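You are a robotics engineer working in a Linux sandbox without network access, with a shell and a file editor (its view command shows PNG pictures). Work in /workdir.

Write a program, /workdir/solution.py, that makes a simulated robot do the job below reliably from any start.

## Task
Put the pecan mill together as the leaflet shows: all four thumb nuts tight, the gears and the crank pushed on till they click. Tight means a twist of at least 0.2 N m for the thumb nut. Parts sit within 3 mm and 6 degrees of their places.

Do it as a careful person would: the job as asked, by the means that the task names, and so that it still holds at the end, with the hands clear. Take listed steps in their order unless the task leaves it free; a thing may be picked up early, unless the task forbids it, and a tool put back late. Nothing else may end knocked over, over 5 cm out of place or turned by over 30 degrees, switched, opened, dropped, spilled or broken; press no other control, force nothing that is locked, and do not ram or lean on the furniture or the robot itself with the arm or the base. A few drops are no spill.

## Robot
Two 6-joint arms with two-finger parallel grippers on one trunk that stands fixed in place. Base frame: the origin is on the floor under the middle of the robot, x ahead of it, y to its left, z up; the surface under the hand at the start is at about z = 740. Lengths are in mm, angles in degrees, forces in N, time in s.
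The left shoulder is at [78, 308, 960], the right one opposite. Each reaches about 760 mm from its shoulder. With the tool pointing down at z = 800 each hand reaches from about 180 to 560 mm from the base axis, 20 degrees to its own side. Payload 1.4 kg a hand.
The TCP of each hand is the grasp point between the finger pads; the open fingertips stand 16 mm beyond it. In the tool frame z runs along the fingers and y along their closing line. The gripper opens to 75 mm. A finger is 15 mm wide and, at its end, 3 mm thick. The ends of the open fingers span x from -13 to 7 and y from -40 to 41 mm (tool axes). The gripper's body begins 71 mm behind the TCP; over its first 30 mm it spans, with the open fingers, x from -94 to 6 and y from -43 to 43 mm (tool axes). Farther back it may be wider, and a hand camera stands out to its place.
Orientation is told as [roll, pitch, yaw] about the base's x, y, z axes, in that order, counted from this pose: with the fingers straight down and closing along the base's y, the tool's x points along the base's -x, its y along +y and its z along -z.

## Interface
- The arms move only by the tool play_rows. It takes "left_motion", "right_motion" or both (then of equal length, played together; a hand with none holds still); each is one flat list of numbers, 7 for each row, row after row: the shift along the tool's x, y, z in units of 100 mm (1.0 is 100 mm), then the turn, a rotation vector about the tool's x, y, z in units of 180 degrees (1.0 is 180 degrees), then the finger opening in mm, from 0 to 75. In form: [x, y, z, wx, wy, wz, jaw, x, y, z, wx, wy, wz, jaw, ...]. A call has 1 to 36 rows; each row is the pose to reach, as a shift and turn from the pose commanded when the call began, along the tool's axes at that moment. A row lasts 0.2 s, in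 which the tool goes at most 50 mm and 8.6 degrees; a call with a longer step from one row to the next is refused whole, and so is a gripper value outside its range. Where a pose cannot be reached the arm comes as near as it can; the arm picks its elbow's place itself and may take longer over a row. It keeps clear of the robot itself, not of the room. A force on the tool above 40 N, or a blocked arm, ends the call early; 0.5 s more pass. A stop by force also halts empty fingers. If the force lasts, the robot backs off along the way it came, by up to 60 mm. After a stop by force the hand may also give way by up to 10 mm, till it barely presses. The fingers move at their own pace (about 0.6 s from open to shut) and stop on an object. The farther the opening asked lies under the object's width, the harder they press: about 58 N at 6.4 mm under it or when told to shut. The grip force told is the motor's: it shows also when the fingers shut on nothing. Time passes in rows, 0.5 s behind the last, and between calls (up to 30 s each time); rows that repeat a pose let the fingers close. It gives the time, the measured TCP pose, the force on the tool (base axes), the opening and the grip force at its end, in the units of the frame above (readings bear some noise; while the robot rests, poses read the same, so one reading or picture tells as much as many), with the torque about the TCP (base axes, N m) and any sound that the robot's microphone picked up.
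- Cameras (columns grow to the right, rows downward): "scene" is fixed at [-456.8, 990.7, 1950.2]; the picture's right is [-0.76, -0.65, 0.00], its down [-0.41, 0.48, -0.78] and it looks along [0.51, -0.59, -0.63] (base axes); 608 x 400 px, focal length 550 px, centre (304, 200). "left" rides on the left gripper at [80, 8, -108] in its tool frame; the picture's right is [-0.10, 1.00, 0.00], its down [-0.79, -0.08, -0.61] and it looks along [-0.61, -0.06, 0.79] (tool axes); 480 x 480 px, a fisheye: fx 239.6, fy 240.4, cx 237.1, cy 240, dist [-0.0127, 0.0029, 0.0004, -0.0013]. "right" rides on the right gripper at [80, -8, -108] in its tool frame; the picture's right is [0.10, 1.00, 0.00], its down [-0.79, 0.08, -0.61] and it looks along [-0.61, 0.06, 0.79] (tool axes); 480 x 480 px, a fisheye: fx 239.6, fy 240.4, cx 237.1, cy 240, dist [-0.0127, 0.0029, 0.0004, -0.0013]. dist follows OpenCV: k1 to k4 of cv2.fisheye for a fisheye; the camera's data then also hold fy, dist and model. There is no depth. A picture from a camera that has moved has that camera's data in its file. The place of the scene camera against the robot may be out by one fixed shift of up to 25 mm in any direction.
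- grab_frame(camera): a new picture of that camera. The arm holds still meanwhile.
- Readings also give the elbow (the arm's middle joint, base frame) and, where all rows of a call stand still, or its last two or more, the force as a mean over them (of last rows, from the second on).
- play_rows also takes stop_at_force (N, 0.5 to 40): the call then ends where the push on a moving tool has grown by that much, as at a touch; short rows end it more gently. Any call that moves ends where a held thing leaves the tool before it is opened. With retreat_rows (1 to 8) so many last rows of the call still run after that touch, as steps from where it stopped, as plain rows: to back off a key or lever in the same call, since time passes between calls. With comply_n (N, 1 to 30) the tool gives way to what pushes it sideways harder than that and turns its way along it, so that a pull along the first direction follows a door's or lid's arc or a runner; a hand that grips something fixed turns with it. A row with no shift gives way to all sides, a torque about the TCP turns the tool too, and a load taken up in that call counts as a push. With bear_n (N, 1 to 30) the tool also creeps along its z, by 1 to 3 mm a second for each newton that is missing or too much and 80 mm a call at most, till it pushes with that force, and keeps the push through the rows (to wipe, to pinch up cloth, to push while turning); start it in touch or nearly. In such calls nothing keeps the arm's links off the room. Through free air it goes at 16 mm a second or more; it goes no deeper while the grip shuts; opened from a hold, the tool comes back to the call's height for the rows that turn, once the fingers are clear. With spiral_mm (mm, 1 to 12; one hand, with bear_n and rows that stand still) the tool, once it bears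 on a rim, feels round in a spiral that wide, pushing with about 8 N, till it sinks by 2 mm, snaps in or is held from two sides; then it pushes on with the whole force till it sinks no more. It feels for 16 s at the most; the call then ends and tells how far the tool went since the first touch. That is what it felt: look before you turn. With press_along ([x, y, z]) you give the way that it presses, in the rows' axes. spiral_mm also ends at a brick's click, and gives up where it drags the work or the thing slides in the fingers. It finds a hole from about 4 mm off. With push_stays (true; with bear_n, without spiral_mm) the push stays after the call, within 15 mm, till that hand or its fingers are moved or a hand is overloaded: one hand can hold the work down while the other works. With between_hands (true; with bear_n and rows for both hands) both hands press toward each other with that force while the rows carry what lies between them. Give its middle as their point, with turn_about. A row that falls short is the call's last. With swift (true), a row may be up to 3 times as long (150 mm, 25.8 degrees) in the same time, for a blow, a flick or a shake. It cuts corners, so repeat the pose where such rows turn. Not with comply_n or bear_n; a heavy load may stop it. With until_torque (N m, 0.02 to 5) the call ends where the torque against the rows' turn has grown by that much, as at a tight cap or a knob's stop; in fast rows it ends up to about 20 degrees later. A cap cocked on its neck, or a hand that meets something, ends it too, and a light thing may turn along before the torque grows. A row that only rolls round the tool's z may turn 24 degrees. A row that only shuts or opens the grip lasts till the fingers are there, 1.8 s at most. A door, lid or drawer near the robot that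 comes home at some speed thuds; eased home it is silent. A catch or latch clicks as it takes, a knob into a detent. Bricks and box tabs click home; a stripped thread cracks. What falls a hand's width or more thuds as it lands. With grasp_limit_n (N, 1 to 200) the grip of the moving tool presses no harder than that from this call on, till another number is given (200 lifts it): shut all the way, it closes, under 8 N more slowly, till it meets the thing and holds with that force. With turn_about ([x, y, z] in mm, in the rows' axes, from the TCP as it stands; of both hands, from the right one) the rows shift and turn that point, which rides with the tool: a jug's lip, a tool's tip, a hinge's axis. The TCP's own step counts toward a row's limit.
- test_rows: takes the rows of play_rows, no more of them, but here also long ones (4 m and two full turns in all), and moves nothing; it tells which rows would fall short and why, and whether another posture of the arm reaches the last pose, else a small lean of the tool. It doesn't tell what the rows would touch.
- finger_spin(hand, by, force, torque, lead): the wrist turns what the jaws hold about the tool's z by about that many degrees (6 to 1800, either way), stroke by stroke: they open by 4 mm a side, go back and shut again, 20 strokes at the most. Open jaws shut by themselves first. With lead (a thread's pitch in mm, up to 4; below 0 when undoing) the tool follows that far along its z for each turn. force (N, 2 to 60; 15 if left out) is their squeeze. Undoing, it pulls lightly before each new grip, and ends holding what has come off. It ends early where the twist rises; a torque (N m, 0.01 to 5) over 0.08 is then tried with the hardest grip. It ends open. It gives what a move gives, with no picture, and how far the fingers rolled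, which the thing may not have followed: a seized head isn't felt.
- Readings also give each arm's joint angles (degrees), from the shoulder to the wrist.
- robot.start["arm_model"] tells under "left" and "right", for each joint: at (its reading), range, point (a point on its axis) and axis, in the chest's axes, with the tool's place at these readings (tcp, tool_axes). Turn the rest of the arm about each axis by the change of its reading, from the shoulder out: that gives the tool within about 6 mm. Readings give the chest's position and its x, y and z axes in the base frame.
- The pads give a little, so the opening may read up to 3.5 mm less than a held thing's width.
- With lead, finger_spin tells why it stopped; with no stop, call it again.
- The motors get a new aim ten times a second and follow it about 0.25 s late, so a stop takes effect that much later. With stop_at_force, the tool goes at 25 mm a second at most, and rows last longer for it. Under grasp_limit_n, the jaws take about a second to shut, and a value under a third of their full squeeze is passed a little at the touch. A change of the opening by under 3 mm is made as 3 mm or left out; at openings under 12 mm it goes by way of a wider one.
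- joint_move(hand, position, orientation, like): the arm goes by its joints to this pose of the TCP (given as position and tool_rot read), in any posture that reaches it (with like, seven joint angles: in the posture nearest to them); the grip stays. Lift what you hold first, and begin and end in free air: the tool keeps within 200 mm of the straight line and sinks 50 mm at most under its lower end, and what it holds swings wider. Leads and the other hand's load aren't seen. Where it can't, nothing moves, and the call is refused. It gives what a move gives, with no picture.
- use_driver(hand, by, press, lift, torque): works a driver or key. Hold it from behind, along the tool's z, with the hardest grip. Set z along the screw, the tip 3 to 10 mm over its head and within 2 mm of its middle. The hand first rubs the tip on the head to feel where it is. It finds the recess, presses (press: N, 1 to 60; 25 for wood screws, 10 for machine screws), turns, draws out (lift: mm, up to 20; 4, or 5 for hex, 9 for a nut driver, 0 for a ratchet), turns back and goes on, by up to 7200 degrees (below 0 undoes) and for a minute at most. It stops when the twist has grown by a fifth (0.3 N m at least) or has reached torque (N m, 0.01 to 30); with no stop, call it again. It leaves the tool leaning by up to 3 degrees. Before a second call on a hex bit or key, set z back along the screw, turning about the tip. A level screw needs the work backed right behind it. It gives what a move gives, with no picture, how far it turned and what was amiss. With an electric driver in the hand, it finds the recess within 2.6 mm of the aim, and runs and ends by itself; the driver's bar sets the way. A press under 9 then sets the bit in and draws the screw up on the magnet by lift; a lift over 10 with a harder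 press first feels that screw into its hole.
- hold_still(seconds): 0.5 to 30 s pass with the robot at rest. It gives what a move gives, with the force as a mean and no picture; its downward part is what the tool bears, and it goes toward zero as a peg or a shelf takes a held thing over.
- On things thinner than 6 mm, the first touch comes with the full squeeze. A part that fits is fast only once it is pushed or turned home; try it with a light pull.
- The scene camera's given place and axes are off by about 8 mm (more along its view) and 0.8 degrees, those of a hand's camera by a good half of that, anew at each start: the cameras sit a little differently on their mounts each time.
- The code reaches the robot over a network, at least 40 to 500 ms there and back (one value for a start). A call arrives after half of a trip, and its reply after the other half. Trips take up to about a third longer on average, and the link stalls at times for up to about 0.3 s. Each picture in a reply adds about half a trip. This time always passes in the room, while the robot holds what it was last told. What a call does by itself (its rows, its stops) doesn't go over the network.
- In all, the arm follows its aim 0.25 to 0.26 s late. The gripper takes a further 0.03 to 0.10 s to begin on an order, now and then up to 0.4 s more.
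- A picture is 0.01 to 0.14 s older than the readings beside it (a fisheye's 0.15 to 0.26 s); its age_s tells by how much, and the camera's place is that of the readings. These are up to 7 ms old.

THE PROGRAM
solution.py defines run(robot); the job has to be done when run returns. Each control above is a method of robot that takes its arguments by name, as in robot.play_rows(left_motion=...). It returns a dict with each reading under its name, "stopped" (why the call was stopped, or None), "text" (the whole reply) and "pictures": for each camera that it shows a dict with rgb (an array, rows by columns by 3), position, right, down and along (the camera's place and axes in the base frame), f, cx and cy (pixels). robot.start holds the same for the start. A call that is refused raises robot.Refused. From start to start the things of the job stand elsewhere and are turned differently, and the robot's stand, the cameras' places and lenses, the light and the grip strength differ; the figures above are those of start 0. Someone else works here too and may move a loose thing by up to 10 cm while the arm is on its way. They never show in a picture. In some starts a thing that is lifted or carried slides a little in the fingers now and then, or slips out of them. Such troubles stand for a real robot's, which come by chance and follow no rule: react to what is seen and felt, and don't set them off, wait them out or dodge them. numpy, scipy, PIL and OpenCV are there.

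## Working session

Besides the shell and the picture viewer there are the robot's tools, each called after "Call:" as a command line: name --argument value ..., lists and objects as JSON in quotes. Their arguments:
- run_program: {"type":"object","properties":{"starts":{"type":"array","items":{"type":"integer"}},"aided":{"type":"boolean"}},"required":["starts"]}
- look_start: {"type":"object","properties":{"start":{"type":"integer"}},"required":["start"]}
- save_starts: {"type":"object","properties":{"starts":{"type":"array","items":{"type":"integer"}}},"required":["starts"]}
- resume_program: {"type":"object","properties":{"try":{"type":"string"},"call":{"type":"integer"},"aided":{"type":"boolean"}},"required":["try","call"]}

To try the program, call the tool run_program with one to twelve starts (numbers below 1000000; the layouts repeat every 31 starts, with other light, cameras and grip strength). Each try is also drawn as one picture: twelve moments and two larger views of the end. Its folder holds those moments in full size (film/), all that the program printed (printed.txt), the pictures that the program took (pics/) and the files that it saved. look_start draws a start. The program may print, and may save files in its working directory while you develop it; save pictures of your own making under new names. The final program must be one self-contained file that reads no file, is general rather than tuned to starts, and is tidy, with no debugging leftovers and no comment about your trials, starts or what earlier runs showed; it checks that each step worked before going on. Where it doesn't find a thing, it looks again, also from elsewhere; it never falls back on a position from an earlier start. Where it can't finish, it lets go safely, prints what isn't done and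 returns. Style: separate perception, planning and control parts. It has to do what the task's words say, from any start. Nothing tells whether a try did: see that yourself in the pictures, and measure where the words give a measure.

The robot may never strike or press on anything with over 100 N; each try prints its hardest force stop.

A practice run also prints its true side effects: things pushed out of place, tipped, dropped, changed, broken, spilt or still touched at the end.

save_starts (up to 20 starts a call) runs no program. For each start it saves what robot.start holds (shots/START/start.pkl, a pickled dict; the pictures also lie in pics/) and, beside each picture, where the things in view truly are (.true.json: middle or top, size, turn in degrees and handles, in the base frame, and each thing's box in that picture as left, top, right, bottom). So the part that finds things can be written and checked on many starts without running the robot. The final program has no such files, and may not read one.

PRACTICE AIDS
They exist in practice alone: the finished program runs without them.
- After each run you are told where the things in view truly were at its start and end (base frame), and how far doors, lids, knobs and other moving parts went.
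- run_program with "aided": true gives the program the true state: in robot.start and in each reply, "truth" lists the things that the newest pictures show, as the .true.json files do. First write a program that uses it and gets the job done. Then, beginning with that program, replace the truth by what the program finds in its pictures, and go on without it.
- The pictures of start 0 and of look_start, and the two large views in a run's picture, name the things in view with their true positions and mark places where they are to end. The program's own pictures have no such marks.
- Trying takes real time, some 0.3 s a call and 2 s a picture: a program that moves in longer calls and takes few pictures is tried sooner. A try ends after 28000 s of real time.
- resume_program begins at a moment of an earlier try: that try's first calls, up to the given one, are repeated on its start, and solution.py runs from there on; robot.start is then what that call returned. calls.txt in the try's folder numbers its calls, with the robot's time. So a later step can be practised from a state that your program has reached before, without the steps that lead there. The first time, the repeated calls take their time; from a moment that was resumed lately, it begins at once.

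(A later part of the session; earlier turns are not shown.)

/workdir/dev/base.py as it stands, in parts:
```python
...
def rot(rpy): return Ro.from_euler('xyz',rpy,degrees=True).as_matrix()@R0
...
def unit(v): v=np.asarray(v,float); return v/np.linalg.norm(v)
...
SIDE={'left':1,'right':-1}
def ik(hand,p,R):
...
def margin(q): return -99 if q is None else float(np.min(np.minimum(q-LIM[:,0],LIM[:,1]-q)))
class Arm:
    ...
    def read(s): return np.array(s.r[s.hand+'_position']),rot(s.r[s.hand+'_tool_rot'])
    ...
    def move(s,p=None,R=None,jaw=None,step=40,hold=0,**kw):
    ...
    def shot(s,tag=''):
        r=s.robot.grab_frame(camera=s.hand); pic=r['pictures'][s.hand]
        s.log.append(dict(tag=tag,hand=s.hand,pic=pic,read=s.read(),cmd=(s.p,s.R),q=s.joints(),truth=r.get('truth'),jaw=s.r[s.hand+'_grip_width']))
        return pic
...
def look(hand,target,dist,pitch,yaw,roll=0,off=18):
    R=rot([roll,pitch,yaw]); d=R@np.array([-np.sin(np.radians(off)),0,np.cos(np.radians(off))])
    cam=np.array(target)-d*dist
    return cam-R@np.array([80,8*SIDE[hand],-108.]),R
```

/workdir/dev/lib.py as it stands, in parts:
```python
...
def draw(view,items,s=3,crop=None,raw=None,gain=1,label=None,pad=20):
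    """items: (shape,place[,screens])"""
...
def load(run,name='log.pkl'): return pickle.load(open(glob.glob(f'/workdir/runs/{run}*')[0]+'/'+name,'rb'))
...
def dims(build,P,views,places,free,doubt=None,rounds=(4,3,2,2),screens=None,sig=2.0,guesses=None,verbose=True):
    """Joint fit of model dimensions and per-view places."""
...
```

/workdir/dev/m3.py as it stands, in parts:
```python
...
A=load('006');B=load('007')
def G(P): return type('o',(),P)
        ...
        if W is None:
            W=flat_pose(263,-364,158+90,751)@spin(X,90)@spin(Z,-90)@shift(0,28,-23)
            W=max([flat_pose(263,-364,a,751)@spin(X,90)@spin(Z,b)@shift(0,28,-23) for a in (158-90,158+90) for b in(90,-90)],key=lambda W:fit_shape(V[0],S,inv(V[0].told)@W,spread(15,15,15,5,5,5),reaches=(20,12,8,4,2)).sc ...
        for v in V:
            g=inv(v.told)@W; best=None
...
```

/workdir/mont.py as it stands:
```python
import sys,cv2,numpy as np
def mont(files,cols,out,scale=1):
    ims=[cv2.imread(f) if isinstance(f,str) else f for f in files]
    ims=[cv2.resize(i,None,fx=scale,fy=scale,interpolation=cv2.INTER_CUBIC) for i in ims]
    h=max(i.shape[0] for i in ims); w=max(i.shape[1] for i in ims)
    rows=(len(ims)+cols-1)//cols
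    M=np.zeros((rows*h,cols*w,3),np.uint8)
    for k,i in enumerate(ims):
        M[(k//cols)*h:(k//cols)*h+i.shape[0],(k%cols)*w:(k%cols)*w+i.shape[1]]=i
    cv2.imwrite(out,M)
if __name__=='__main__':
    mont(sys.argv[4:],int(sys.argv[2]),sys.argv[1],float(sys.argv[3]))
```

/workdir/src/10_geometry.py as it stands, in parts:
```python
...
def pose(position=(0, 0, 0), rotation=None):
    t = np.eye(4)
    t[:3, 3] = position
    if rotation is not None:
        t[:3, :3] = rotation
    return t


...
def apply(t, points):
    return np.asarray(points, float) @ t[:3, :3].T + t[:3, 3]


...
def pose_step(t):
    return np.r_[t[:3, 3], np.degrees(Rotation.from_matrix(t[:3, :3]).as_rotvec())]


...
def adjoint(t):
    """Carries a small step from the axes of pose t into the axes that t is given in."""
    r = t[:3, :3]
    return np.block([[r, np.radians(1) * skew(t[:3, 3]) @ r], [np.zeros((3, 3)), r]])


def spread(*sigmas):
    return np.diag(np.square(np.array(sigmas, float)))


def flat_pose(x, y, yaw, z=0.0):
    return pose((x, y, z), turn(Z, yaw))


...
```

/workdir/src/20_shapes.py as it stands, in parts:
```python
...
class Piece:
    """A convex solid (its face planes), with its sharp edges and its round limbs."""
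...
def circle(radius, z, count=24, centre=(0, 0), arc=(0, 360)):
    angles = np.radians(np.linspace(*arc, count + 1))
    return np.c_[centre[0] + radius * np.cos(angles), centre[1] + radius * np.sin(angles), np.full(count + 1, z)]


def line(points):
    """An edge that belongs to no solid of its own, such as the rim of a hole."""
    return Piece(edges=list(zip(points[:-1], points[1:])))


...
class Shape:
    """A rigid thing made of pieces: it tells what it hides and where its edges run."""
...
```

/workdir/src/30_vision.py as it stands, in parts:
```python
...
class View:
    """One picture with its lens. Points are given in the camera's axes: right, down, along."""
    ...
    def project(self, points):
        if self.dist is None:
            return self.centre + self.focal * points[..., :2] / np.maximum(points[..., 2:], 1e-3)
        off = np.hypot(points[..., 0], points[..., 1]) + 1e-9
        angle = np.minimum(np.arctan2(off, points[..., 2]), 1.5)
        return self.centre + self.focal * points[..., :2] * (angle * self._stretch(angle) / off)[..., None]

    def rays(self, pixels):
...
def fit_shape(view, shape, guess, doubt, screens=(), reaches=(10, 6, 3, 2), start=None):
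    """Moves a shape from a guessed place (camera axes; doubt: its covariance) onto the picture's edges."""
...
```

View /workdir/v/a.png

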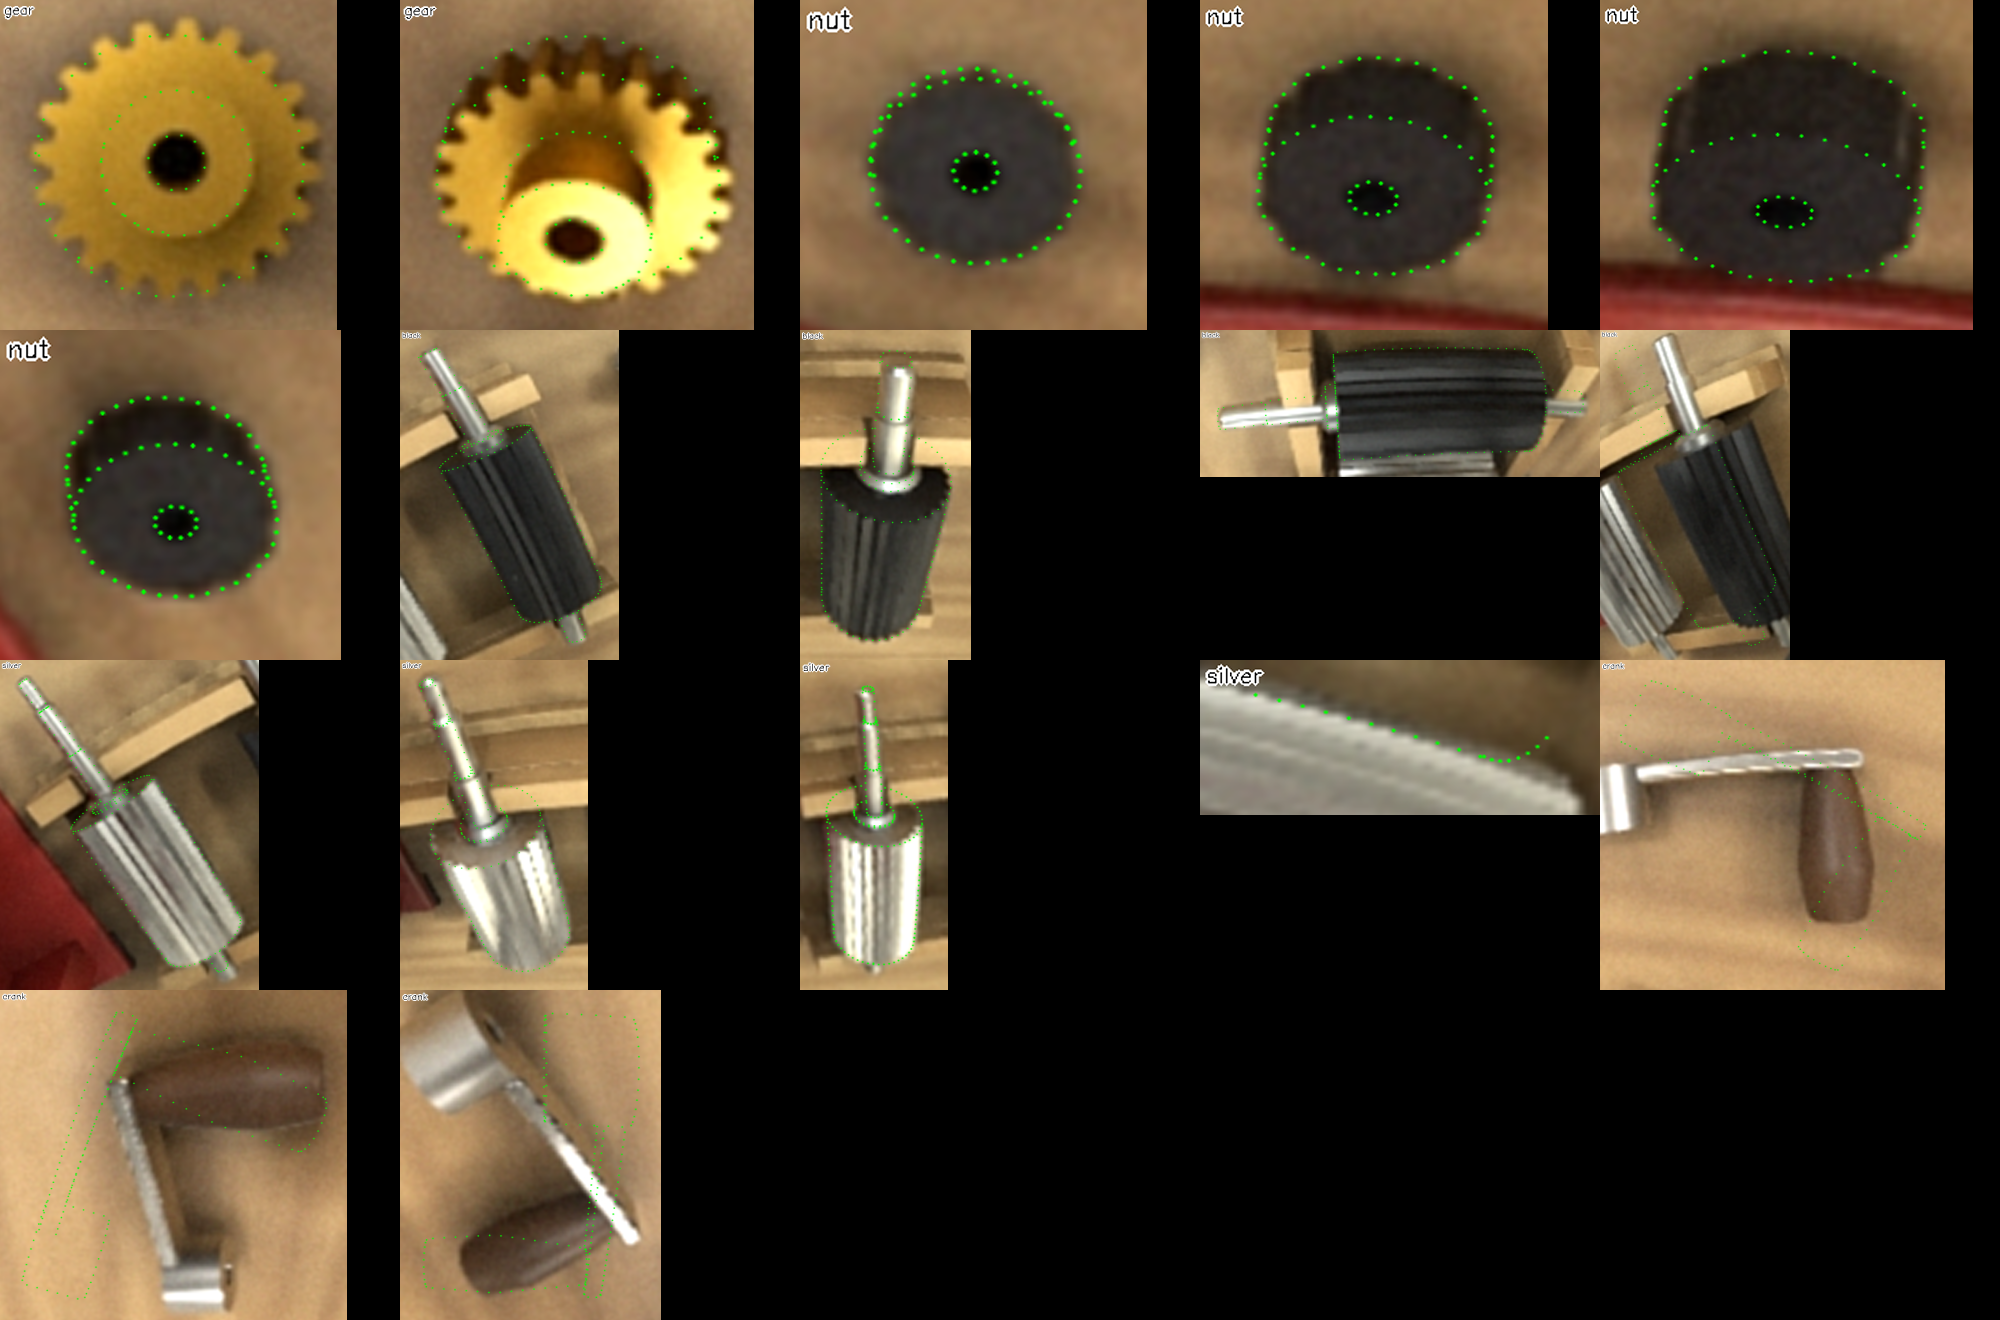

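```bash
cd /workdir; sed -i "s/for a in (158-90,158+90) for b in(90,-90)/for a in range(0,360,10) for b in(90,-90)/" dev/m3.py; python3 dev/m3.py crank; cp v/a.png v/b.png
cat > dev/f1.py <<'E'
from lib import *
from base import rot
ims=[]
for s in range(0,12):
    st=pickle.load(open(f'shots/{s}/start.pkl','rb'))
    for h in ('left','right'):
        p=st['pictures'][h]; v=View(p); T=pose(st[h+'_position'],rot(st[h+'_tool_rot'])); c=inv(T)@v.told
        if s<5: print(s,h,pose_step(c),p['f'],p['fy'],p['cx'],p['cy'],p['dist'])
        if s<4:
            im=cv2.resize(np.clip(p['rgb'][:,:,::-1]*1.5,0,255).astype(np.uint8),None,fx=1.5,fy=1.5,interpolation=cv2.INTER_CUBIC)
            for sg in (1,-1):
                for q in ([7,37.5*sg,16],[7,37.5*sg,0],[7,37.5*sg,-30],[7,37.5*sg,-60],[-8,37.5*sg,16]):
                    u=(v.project(apply(inv(c),np.array(q,float)))+.5)*1.5-.5; cv2.circle(im,tuple(int(x) for x in u),2,(0,255,0),-1)
            ims.append(im[270:640,60:660])
mont(ims[:6],2,'v/a.png')
E
python3 dev/f1.py
```

```text
r=9.40(0.46) h=15.13(0.44) aw=6.45(0.86) al=66.54(1.21) a0=1.10(0.34) a1=3.37(0.35) h0=5.08(0.31) h1=8.79(0.33) h2=4.07(0.71) zm=26.60(1.22) zt=44.07(0.88) L=58.60(1.06)  rms 0.57
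crank [array([14.,  9., -4.]), array([ 8., -7., 11.]), array([ 1., 22., -3.])]
0 left [  80.3     6.93 -108.13  -28.41  -31.34   91.79] 239.6 240.4 237.1 240.0 [-0.01  0.    0.   -0.  ]
0 right [  79.11   -7.72 -107.65  -30.57  -27.64   81.21] 239.6 240.4 237.1 240.0 [-0.01  0.    0.   -0.  ]
1 left [  79.73    9.21 -108.05  -28.45  -31.42   91.76] 239.6 240.4 237.1 240.0 [-0.01  0.    0.   -0.  ]
1 right [  80.47   -8.38 -107.4   -30.58  -27.82   81.05] 239.6 240.4 237.1 240.0 [-0.01  0.    0.   -0.  ]
2 left [  80.87    7.6  -108.17  -28.53  -31.43   91.74] 239.6 240.4 237.1 240.0 [-0.01  0.    0.   -0.  ]
2 right [  79.16   -8.29 -107.35  -30.56  -27.77   81.16] 239.6 240.4 237.1 240.0 [-0.01  0.    0.   -0.  ]
3 left [  78.42    7.79 -108.25  -28.39  -31.42   91.74] 239.6 240.4 237.1 240.0 [-0.01  0.    0.   -0.  ]
3 right [  80.44   -7.25 -107.27  -30.53  -27.8    80.99] 239.6 240.4 237.1 240.0 [-0.01  0.    0.   -0.  ]
4 left [  79.7     6.53 -108.05  -28.49  -31.3    91.82] 239.6 240.4 237.1 240.0 [-0.01  0.    0.   -0.  ]
4 right [  79.3    -6.85 -107.55  -30.59  -27.62   81.07] 239.6 240.4 237.1 240.0 [-0.01  0.    0.   -0.  ]
```

View /workdir/v/a.png

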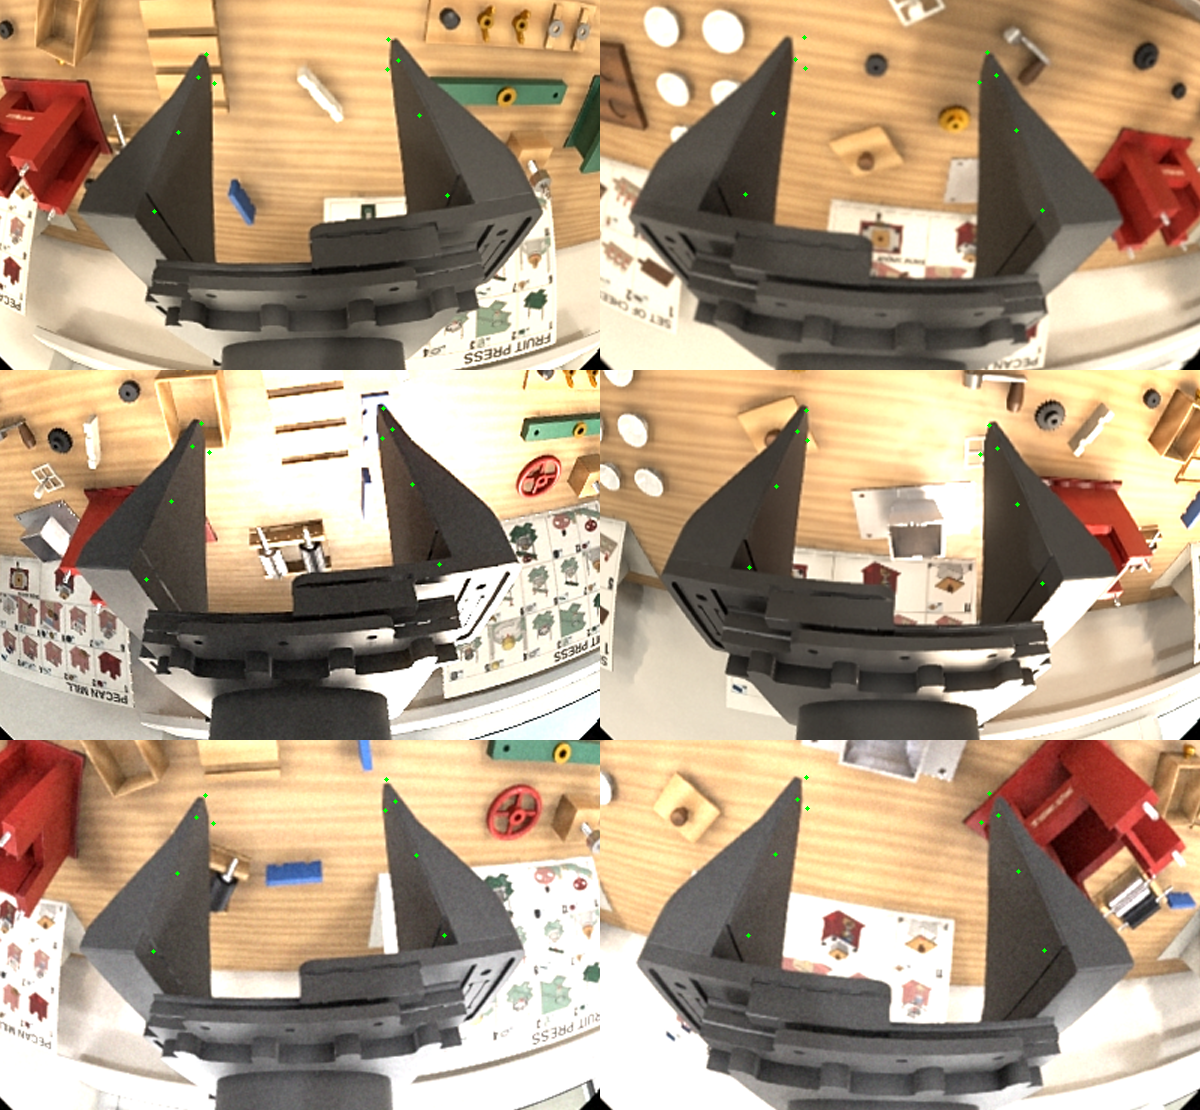

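View /workdir/v/b.png

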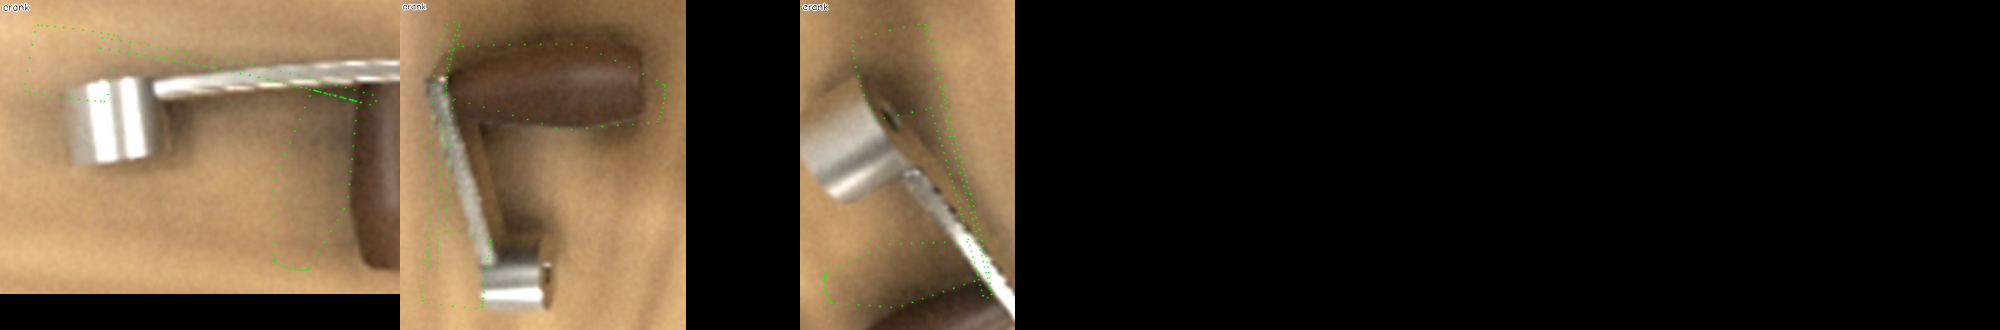

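```bash
cd /workdir; cat > dev/f2.py <<'E'
from lib import *
from base import rot
ZS=[16,8,0,-10,-20,-30,-40,-50,-60]
P={}
for k,z in enumerate(ZS):
    P[f'xb{k}']=[5,6.5,7,7,7,7,7,7,7][k]; P[f'xa{k}']=[-6,-12,-17,-25,-33,-42,-52,-65,-85][k]; P[f'yo{k}']=[2.5,4,6,9,13,17,20,22,23][k]; P[f'yi{k}']=[0,0,0,0,0,.5,1,1.5,2][k]
P['z0']=16;P['z8']=-60
def hand(P,j=75):
    pc=[]
    for sg in (1,-1):
        R_=[np.array([(P[f'xb{k}'],sg*(j/2+P[f'yi{k}']),z),(P[f'xb{k}'],sg*(j/2+P[f'yo{k}']),z),(P[f'xa{k}'],sg*(j/2+P[f'yi{k}']+2),z),(P[f'xa{k}'],sg*(j/2+P[f'yi{k}']),z)]) for k,z in enumerate([P['z0']]+ZS[1:-1]+[P['z8']])]
        for a,b in zip(R_[:-1],R_[1:]): pc.append(Piece(np.vstack([a,b])))
        for a,b in zip(R_[:-1],R_[1:]):
            for c in (1,3): pc.append(line(np.array([a[c],b[c]])))
        pc.append(line(R_[0][[0,1]]))
    return pc
if __name__=='__main__':
    V=[];G=[]
    for s in range(40):
        st=pickle.load(open(f'shots/{s}/start.pkl','rb'))
        for h in ('left','right'):
            v=View(st['pictures'][h]); T=pose(st[h+'_position'],rot(st[h+'_tool_rot'])); V.append(v); G.append(inv(v.told)@T)
    def dbt(g): A=adjoint(inv(g)); return A@spread(3,3,3,.3,.3,.3)@A.T
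    D=np.array([dbt(g) for g in G]); pl=G
    for it in range(3):
        S=Shape(hand(P),1.5); F=[fit_shape(v,S,g,d,reaches=(14,10,6,3,2)) for v,g,d in zip(V,G,D)]; pl=[f.place for f in F]
        print(np.percentile([f.score for f in F],[0,10,50,100]))
        P,pl=dims(lambda P:hand(P),P,V,pl,[k for k in P if k[:2] in('xa','yo','z0')],doubt=D,guesses=G,rounds=(8,5,3,2),sig=3)
    E=np.array([pose_step(g@inv(p)) for g,p in zip(G,pl)]); print(E.mean(0),E.std(0),E[::2].mean(0),E[1::2].mean(0))
    S=Shape(hand(P),1.5); pickle.dump(P,open('dev/f2.pkl','wb'))
    ims=[draw(V[i],[(S,pl[i])],2.5,(40,180,440,380),gain=1.5) for i in (0,3)]
    B=load('007')
    for i,j in ((24,0),(26,30)):
        v=View(B[i]['pic']); print(B[i]['jaw']); S=Shape(hand(P,B[i]['jaw']),1.5); ims.append(draw(v,[(S,pl[57])],2.5,(40,180,440,380),gain=1.5))
    mont(ims,2,'v/a.png')
E
time python3 dev/f2.py
python3 - <<'E'
s=open('/workdir/dev/m3.py').read()
i=s.index("            W=flat_pose(263,-364,158+90"); j=s.index("        for v in V:")
s=s[:i]+"""            def on(u,v_): d=V[0].told[:3,:3]@V[0].rays([130+u/1.8,50+v_/1.8]); return V[0].told[:3,3]+d*(756-V[0].told[2,3])/d[2]
            a=on(865-756,495-378); b=on(1030-756,483-378); c=on(1030-756,600-378); ey=unit(a-b); ez=unit(np.cross(Z,ey)); ez*=np.sign(ez@(c-b))
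            W=pose(a-[0,0,5],np.c_[np.cross(ey,ez),ey,ez]); print(W,np.linalg.norm(a-b))
"""+s[j:]
open('/workdir/dev/m3.py','w').write(s)
E
cp v/a.png v/c.png; python3 dev/m3.py crank; python3 mont.py v/b.png 1 1 v/c.png v/a.png; python3 -c "
import cv2;i=cv2.imread('v/b.png');cv2.imwrite('v/b.png',i[:1340])"
```

```text
[0.45 0.48 0.52 0.56]
xa0=-5.77(0.48) yo0=2.65(0.11) xa1=-12.88(0.37) yo1=2.90(0.13) xa2=-19.62(0.32) yo2=4.00(0.12) xa3=-25.97(0.29) yo3=5.51(0.13) xa4=-32.34(0.29) yo4=8.93(0.16) xa5=-40.88(0.30) yo5=13.28(0.16) xa6=-49.71(0.34) yo6=17.46(0.16) xa7=-61.84(0.54) yo7=21.47(0.15) xa8=-78.33(0.77) yo8=23.36(0.15) z0=15.85(0.28)  rms 0.32
[0.65 0.73 0.76 0.81]
xa0=-5.98(0.51) yo0=2.60(0.12) xa1=-12.63(0.39) yo1=2.78(0.13) xa2=-19.45(0.33) yo2=3.87(0.12) xa3=-25.84(0.30) yo3=5.38(0.13) xa4=-32.17(0.30) yo4=8.69(0.16) xa5=-40.73(0.30) yo5=13.06(0.17) xa6=-49.43(0.34) yo6=17.23(0.17) xa7=-61.28(0.50) yo7=21.28(0.15) xa8=-72.42(0.62) yo8=23.68(0.15) z0=15.37(0.30)  rms 0.31
[0.67 0.74 0.78 0.83]
xa0=-5.93(0.51) yo0=2.60(0.12) xa1=-12.50(0.38) yo1=2.77(0.13) xa2=-19.34(0.32) yo2=3.86(0.12) xa3=-25.73(0.29) yo3=5.37(0.13) xa4=-32.07(0.30) yo4=8.64(0.16) xa5=-40.61(0.30) yo5=13.02(0.17) xa6=-49.31(0.35) yo6=17.18(0.17) xa7=-61.10(0.50) yo7=21.25(0.15) xa8=-65.44(0.60) yo8=23.71(0.15) z0=15.26(0.30)  rms 0.31
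[ 0.13  0.89  0.72 -0.01  0.06  0.05] [2.52 2.57 4.29 0.16 0.13 0.21] [0.58 0.72 1.19 0.01 0.02 0.06] [-0.31  1.07  0.26 -0.02  0.09  0.03]
0.0
30.0
[[   0.      0.16    0.99  243.16]
 [   0.     -0.99    0.16 -393.33]
 [   1.      0.     -0.    751.  ]
 [   0.      0.      0.      1.  ]] 57.551048374643344
r=10.41(0.27) h=16.38(0.35) aw=6.37(0.31) al=63.69(1.13) a0=1.06(0.21) a1=4.83(0.23) h0=6.73(0.24) h1=10.54(0.26) h2=7.90(0.31) zm=29.84(1.12) zt=46.36(0.84) L=58.89(1.03)  rms 0.44
crank [array([-3.,  3., -2.]), array([ -1., -13.,   2.]), array([ 0.,  3., -0.])]
real	0m13.231s
user	0m19.032s
sys	0m0.860s
```

View /workdir/v/b.png

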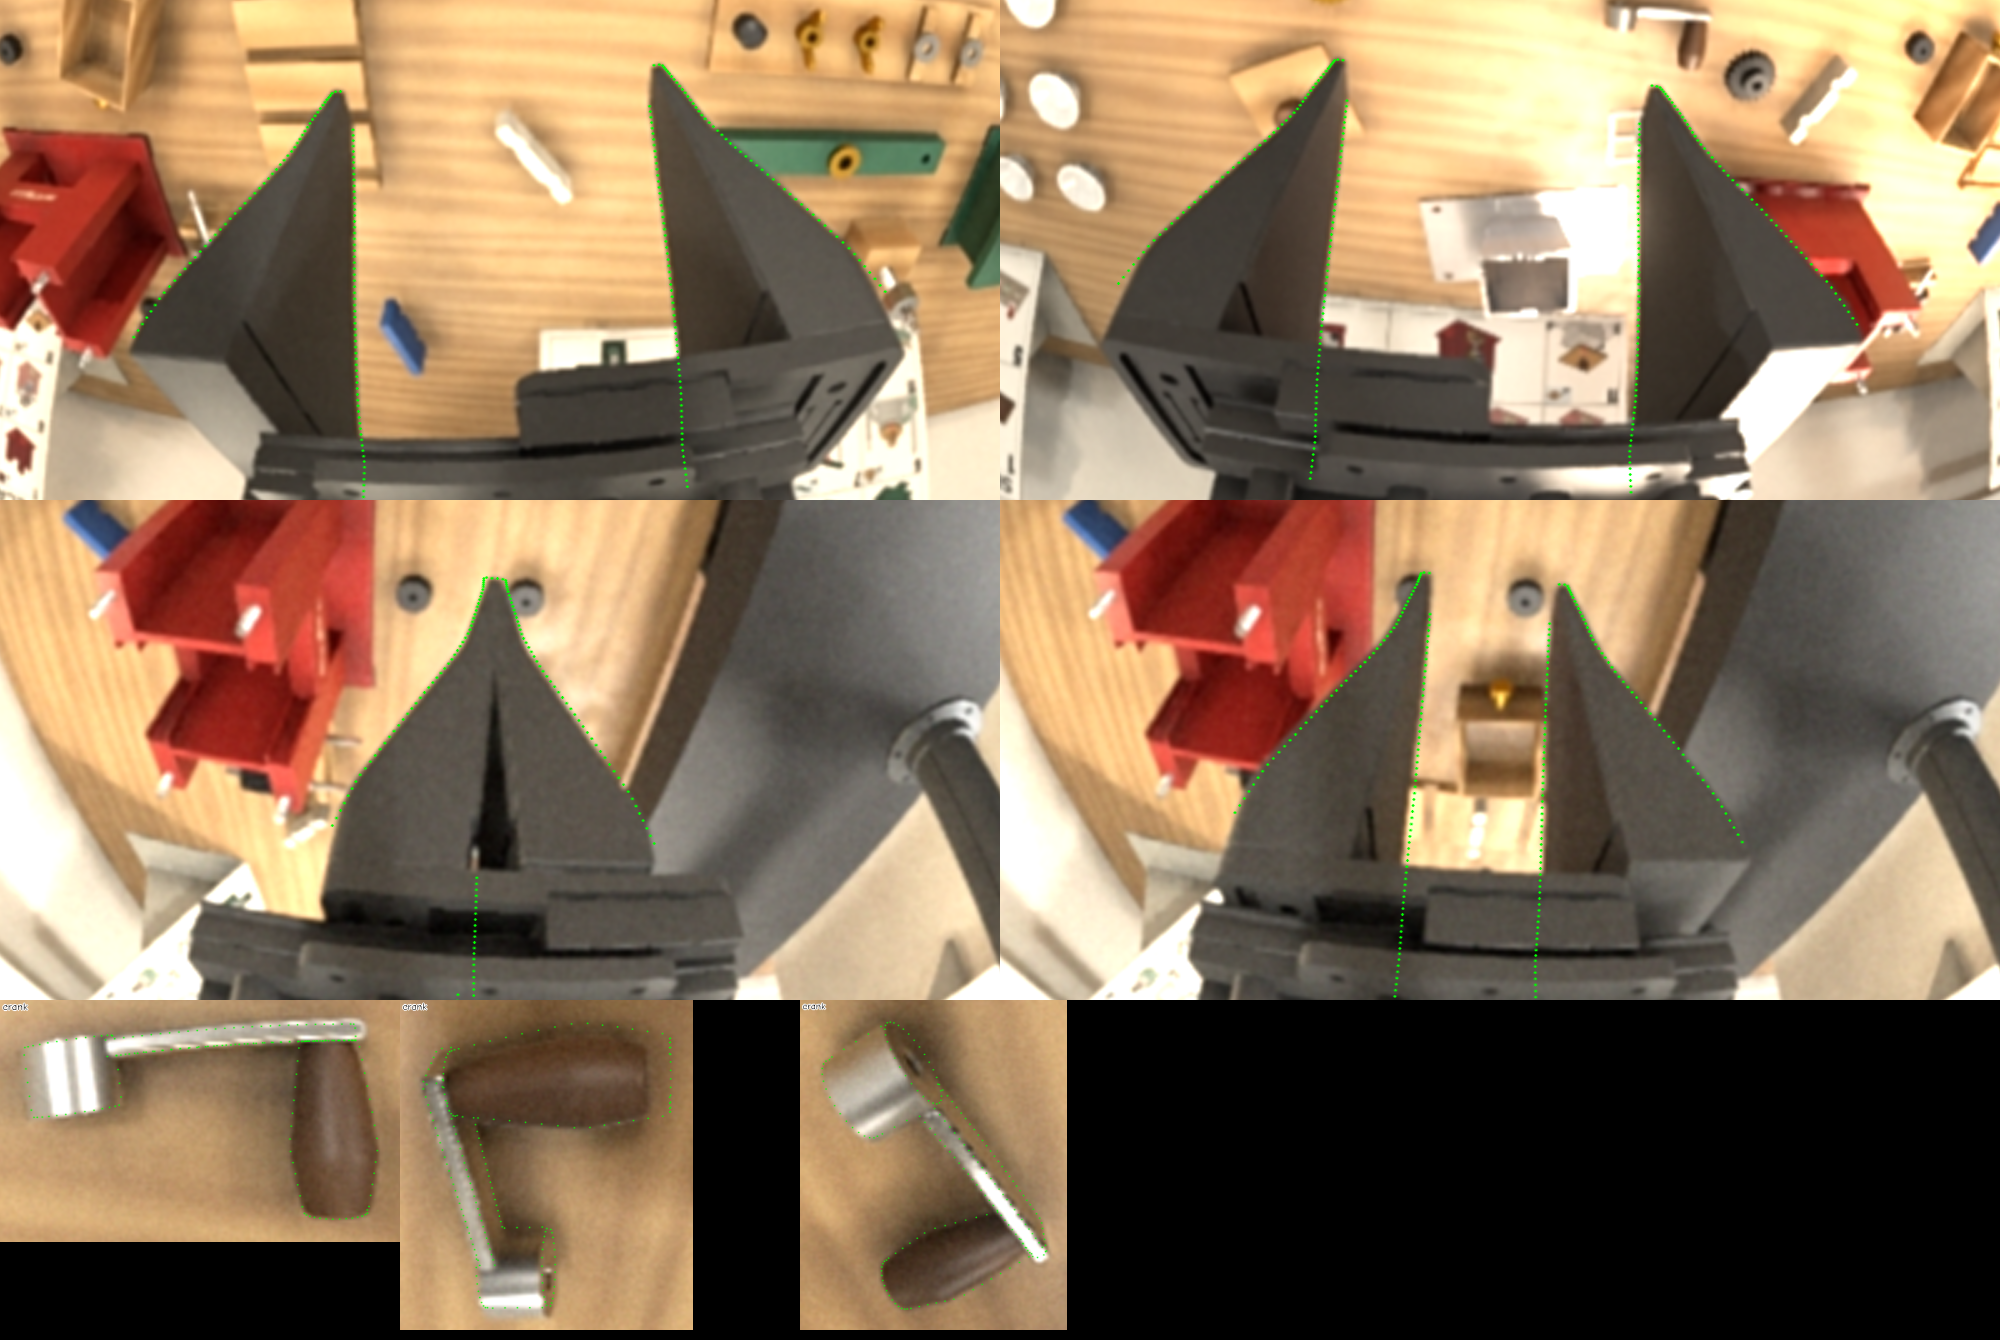

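```bash
cd /workdir
cat >> dev/base.py <<'E'
def fk(hand,q):
    s=SIDE[hand]; a,q1,q3,q4,q5,q6=np.radians(q); a=-s*a; b=s*(q5-np.pi/2); roll=-s*q6
    r=np.array([np.cos(a),np.sin(a),0]); n=np.array([-r[1],r[0],0]); up=np.array([0,0,1.])
    D=lambda t:r*np.sin(t)+up*np.cos(t); phi=q1+q3+q4
    W=np.array([60,300*s,960])+20*r+264*D(q1)+252.24*D(q1+q3-np.radians(13.76))+74*D(phi)
    z=D(phi)*np.cos(b)+n*np.sin(b); x0=D(phi+np.pi/2); x=x0*np.cos(roll)+np.cross(z,x0)*np.sin(roll)
    return W+166*z+44*x,np.c_[x,np.cross(z,x),z]
E
cat > dev/e3.py <<'E'
def run(robot):
    log=[]; steps=[]
    b=Arm(robot,'left'); b.log=log; b.shot('start'); b.move([250,480,1000],rot([0,0,30]))
    h='right'; a=Arm(robot,h); a.log=log; a.shot('start')
    p,R=look(h,[454,3,830],250,-28,30); a.move(p,R)
    q0=ik(h,p,R)
    def go(q,tag,pic=False,n=1):
        p,R=fk(h,q); a.move(p,R,hold=n); steps.append((tag,np.array(q),ik(h,*a.read()),a.r[h+'_force']))
        if pic: a.shot(tag)
    for j in range(6):
        for k,d in enumerate([.3,.6,.9,1.2,1.5,2,3,2.7,2.4,2.1,1.8,1.5,1.2,.9,.6,0,-1,-3,0]):
            q=q0.copy(); q[j]+=d; go(q,f'j{j}',pic=k in(6,15,17,18),n=0)
    rng=np.random.default_rng(0); F=np.array([454,3,830.])
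    for arm in (a,b):
        h=arm.hand; n=0
        while n<30:
            p,R=look(h,F+rng.normal(0,30,3),rng.uniform(230,420),rng.uniform(-65,10),SIDE[h]*-30+rng.uniform(-90,90),rng.uniform(-30,30),rng.uniform(5,35))
            cam=p+R@[80,0,-108]
            if margin(ik(h,p,R))<5 or p[2]<945 or cam[2]<960 or cam[0]<200 or p[0]>520: continue
            w=Ro.from_matrix(arm.R.T@R).as_rotvec()
            if min(margin(ik(h,arm.p+(p-arm.p)*t,arm.R@Ro.from_rotvec(w*t).as_matrix())) for t in np.linspace(0,1,9))<2: continue
            arm.move(p,R); arm.shot('rand'); n+=1
        arm.move([250,-480*-SIDE[h],980],rot([0,0,30*SIDE[h]]))
    pickle.dump((log,steps),open('log.pkl','wb'))
E
cat dev/base.py dev/e3.py > solution.py; python3 -c "
import sys; sys.path.insert(0,'dev')
from base import *
for h in SIDE: print(ik(h,*fk(h,[10,20,90,30,70,40])))"
```

```text
[10. 20. 90. 30. 70. 40.]
[10. 20. 90. 30. 70. 40.]
```

Call:
run_program --starts '[28,34]'

```text
start 28: the program ran to its end; ended at 260 s after 264 calls; force stops 0; side effects: none; picture: runs/008_start28/film.png
truly, at the start (base frame, mm): mill frame middle [454.0, 3.0, 824.0], turned -91.0 degrees; catch box middle [273.0, 127.0, 762.0], turned 6.0 degrees; white bearing middle [465.0, 313.0, 752.0], turned -129.0 degrees; blue bearing middle [269.0, 410.0, 757.0], turned 76.0 degrees; white bearing middle [280.0, 265.0, 758.0], turned -90.0 degrees; blue bearing middle [607.0, -29.0, 757.0], turned 135.0 degrees; black roller middle [471.0, 215.0, 769.0], turned -90.0 degrees; silver roller middle [463.0, 147.0, 769.0], turned -90.0 degrees; hopper middle [455.0, -232.0, 770.0], turned -91.0 degrees; finger guard middle [237.0, -489.0, 762.0], turned 124.0 degrees; hopper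 lid middle [390.0, -427.0, 758.0], turned 43.0 degrees; black gear middle [254.0, -117.0, 750.0], turned 52.0 degrees; brass gear middle [236.0, -236.0, 750.0], turned 139.0 degrees; crank middle [263.0, -364.0, 751.0], turned 158.0 degrees; thumb nut middle [352.0, 1.0, 748.0], turned 179.0 degrees; thumb nut middle [271.0, -6.0, 748.0], turned -37.0 degrees
truly, at the end (base frame, mm): mill frame middle [454.0, 3.0, 824.0], turned -91.0 degrees; catch box middle [273.0, 127.0, 762.0], turned 6.0 degrees; white bearing middle [465.0, 313.0, 752.0], turned -129.0 degrees; white bearing middle [280.0, 265.0, 758.0], turned -90.0 degrees; blue bearing middle [607.0, -29.0, 757.0], turned 135.0 degrees; black roller middle [471.0, 215.0, 769.0], turned -90.0 degrees; silver roller middle [463.0, 147.0, 769.0], turned -90.0 degrees; hopper middle [455.0, -232.0, 770.0], turned -91.0 degrees; finger guard middle [237.0, -489.0, 762.0], turned 124.0 degrees; hopper lid middle [390.0, -427.0, 758.0], turned 43.0 degrees; black gear middle [254.0, -117.0, 750.0], turned 52.0 degrees; brass gear middle [236.0, -236.0, 750.0], turned 139.0 degrees; crank middle [263.0, -364.0, 751.0], turned 158.0 degrees; thumb nut middle [352.0, 1.0, 748.0], turned 179.0 degrees; thumb nut middle [271.0, -6.0, 748.0], turned -37.0 degrees; thumb nut middle [351.0, -171.0, 748.0], turned -65.0 degrees

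start 34: the program ran to its end; ended at 349 s after 264 calls; force stops 0; side effects: none; picture: runs/008_start34/film.png
truly, at the start (base frame, mm): mill frame middle [455.0, 20.0, 824.0], turned -90.0 degrees; catch box middle [343.0, 209.0, 762.0], turned -95.0 degrees; white bearing middle [229.0, 214.0, 752.0], turned -78.0 degrees; blue bearing middle [273.0, 50.0, 757.0], turned -44.0 degrees; white bearing middle [311.0, 116.0, 752.0], turned 179.0 degrees; blue bearing middle [605.0, -31.0, 757.0], turned -165.0 degrees; black roller middle [621.0, 207.0, 769.0], turned -83.0 degrees; silver roller middle [620.0, 139.0, 769.0], turned -83.0 degrees; hopper middle [484.0, -216.0, 770.0], turned -84.0 degrees; finger guard middle [349.0, -438.0, 762.0], turned 10.0 degrees; hopper lid middle [478.0, -435.0, 758.0], turned -168.0 degrees; black gear middle [283.0, -219.0, 750.0], turned -43.0 degrees; brass gear middle [341.0, -343.0, 750.0], turned -104.0 degrees; crank middle [326.0, -54.0, 751.0], turned 123.0 degrees; thumb nut middle [582.0, -133.0, 748.0], turned 173.0 degrees; thumb nut middle [384.0, -182.0, 748.0], turned 93.0 degrees
truly, at the end (base frame, mm): mill frame middle [455.0, 20.0, 824.0], turned -90.0 degrees; catch box middle [343.0, 209.0, 762.0], turned -95.0 degrees; blue bearing middle [273.0, 50.0, 757.0], turned -44.0 degrees; white bearing middle [311.0, 116.0, 752.0], turned 179.0 degrees; blue bearing middle [605.0, -31.0, 757.0], turned -165.0 degrees; black roller middle [621.0, 207.0, 769.0], turned -83.0 degrees; silver roller middle [620.0, 139.0, 769.0], turned -83.0 degrees; hopper middle [484.0, -216.0, 770.0], turned -84.0 degrees; finger guard middle [349.0, -438.0, 762.0], turned 10.0 degrees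; hopper lid middle [478.0, -435.0, 758.0], turned -168.0 degrees; black gear middle [283.0, -219.0, 750.0], turned -43.0 degrees; brass gear middle [341.0, -343.0, 750.0], turned -104.0 degrees; crank middle [326.0, -54.0, 751.0], turned 123.0 degrees; thumb nut middle [582.0, -133.0, 748.0], turned 173.0 degrees; thumb nut middle [384.0, -182.0, 748.0], turned 93.0 degrees; thumb nut middle [350.0, 61.0, 748.0], turned 88.0 degrees
```

```bash
cd /workdir; ls runs
```

```text
002_start1
004_start14
005_start14
006_start28
007_start28
008_start28
008_start34
```

```bash
cd /workdir; cat > dev/k1.py <<'E'
from lib import *
for r in ('008_start28','008_start34'):
    log,steps=load(r)
    for j in range(6):
        S=[s for s in steps if s[0]==f'j{j}']; q0=S[-1][1]
        if j==0: print('cmd  ',np.array([s[1][j]-q0[j] for s in S]))
        print(j,'read',np.array([s[2][j]-q0[j] for s in S]))
E
python3 dev/k1.py
```

```text
cmd   [ 0.3  0.6  0.9  1.2  1.5  2.   3.   2.7  2.4  2.1  1.8  1.5  1.2  0.9  0.6  0.  -1.  -3.   0. ]
0 read [-0.07  0.28  0.61  0.94  1.13  1.73  2.7   2.6   2.45  2.39  2.07  1.9   1.57  1.27  0.96  0.54 -0.66 -2.47 -0.01]
1 read [-0.26 -0.32  0.03  0.53  0.63  1.07  2.08  2.07  2.11  2.14  2.13  2.02  2.04  1.87  1.52  0.92  0.   -2.21 -0.91]
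2 read [ 0.03  0.03  0.82  0.81  1.22  1.49  2.3   2.3   2.19  2.26  2.12  2.23  1.45  1.39  1.49  0.73 -0.77 -2.51 -0.98]
3 read [ 0.22  0.43  0.44  0.53  1.02  1.05  2.28  2.56  2.24  2.21  2.15  1.9   1.88  1.66  1.58  0.57 -0.28 -2.8  -0.78]
4 read [ 0.07  0.29  0.31  0.97  0.93  1.52  2.41  2.42  2.41  2.35  2.04  2.    1.75  1.09  1.09  0.2  -0.64 -2.58 -0.51]
5 read [-0.    0.03  0.5   0.46  0.99  1.52  2.44  2.48  2.44  2.08  2.16  2.16  1.83  1.63  1.38  0.47 -0.79 -2.43 -0.45]
cmd   [ 0.3  0.6  0.9  1.2  1.5  2.   3.   2.7  2.4  2.1  1.8  1.5  1.2  0.9  0.6  0.  -1.  -3.   0. ]
0 read [-0.17  0.23  0.6   0.97  1.32  1.77  3.    2.94  2.82  2.55  2.12  1.85  1.54  1.13  0.84  0.24 -0.75 -2.58  0.03]
1 read [-0.23  0.07  0.16  0.85  1.06  1.44  2.38  2.38  2.48  2.42  2.43  2.42  2.24  1.59  1.6   1.07 -0.3  -2.44 -0.84]
2 read [ 0.44  0.46  0.57  0.85  0.94  1.37  3.11  3.12  3.    2.97  2.56  2.39  1.56  1.18  0.91  0.38 -0.43 -2.82 -0.34]
3 read [ 0.18  0.13  0.82  0.81  1.49  1.59  2.6   2.7   2.71  2.48  2.35  2.38  1.69  1.54  1.55  0.42 -0.09 -2.36 -0.53]
4 read [ 0.04  0.23  0.2   0.64  0.78  1.41  2.31  2.35  2.33  2.34  2.18  1.82  1.83  1.46  0.58  0.46 -0.62 -2.49 -0.25]
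5 read [ 0.18  0.14  0.31  0.46  1.02  1.46  2.56  2.59  2.56  2.29  2.25  1.91  1.61  1.61  1.    0.08 -0.73 -2.67 -0.74]
```

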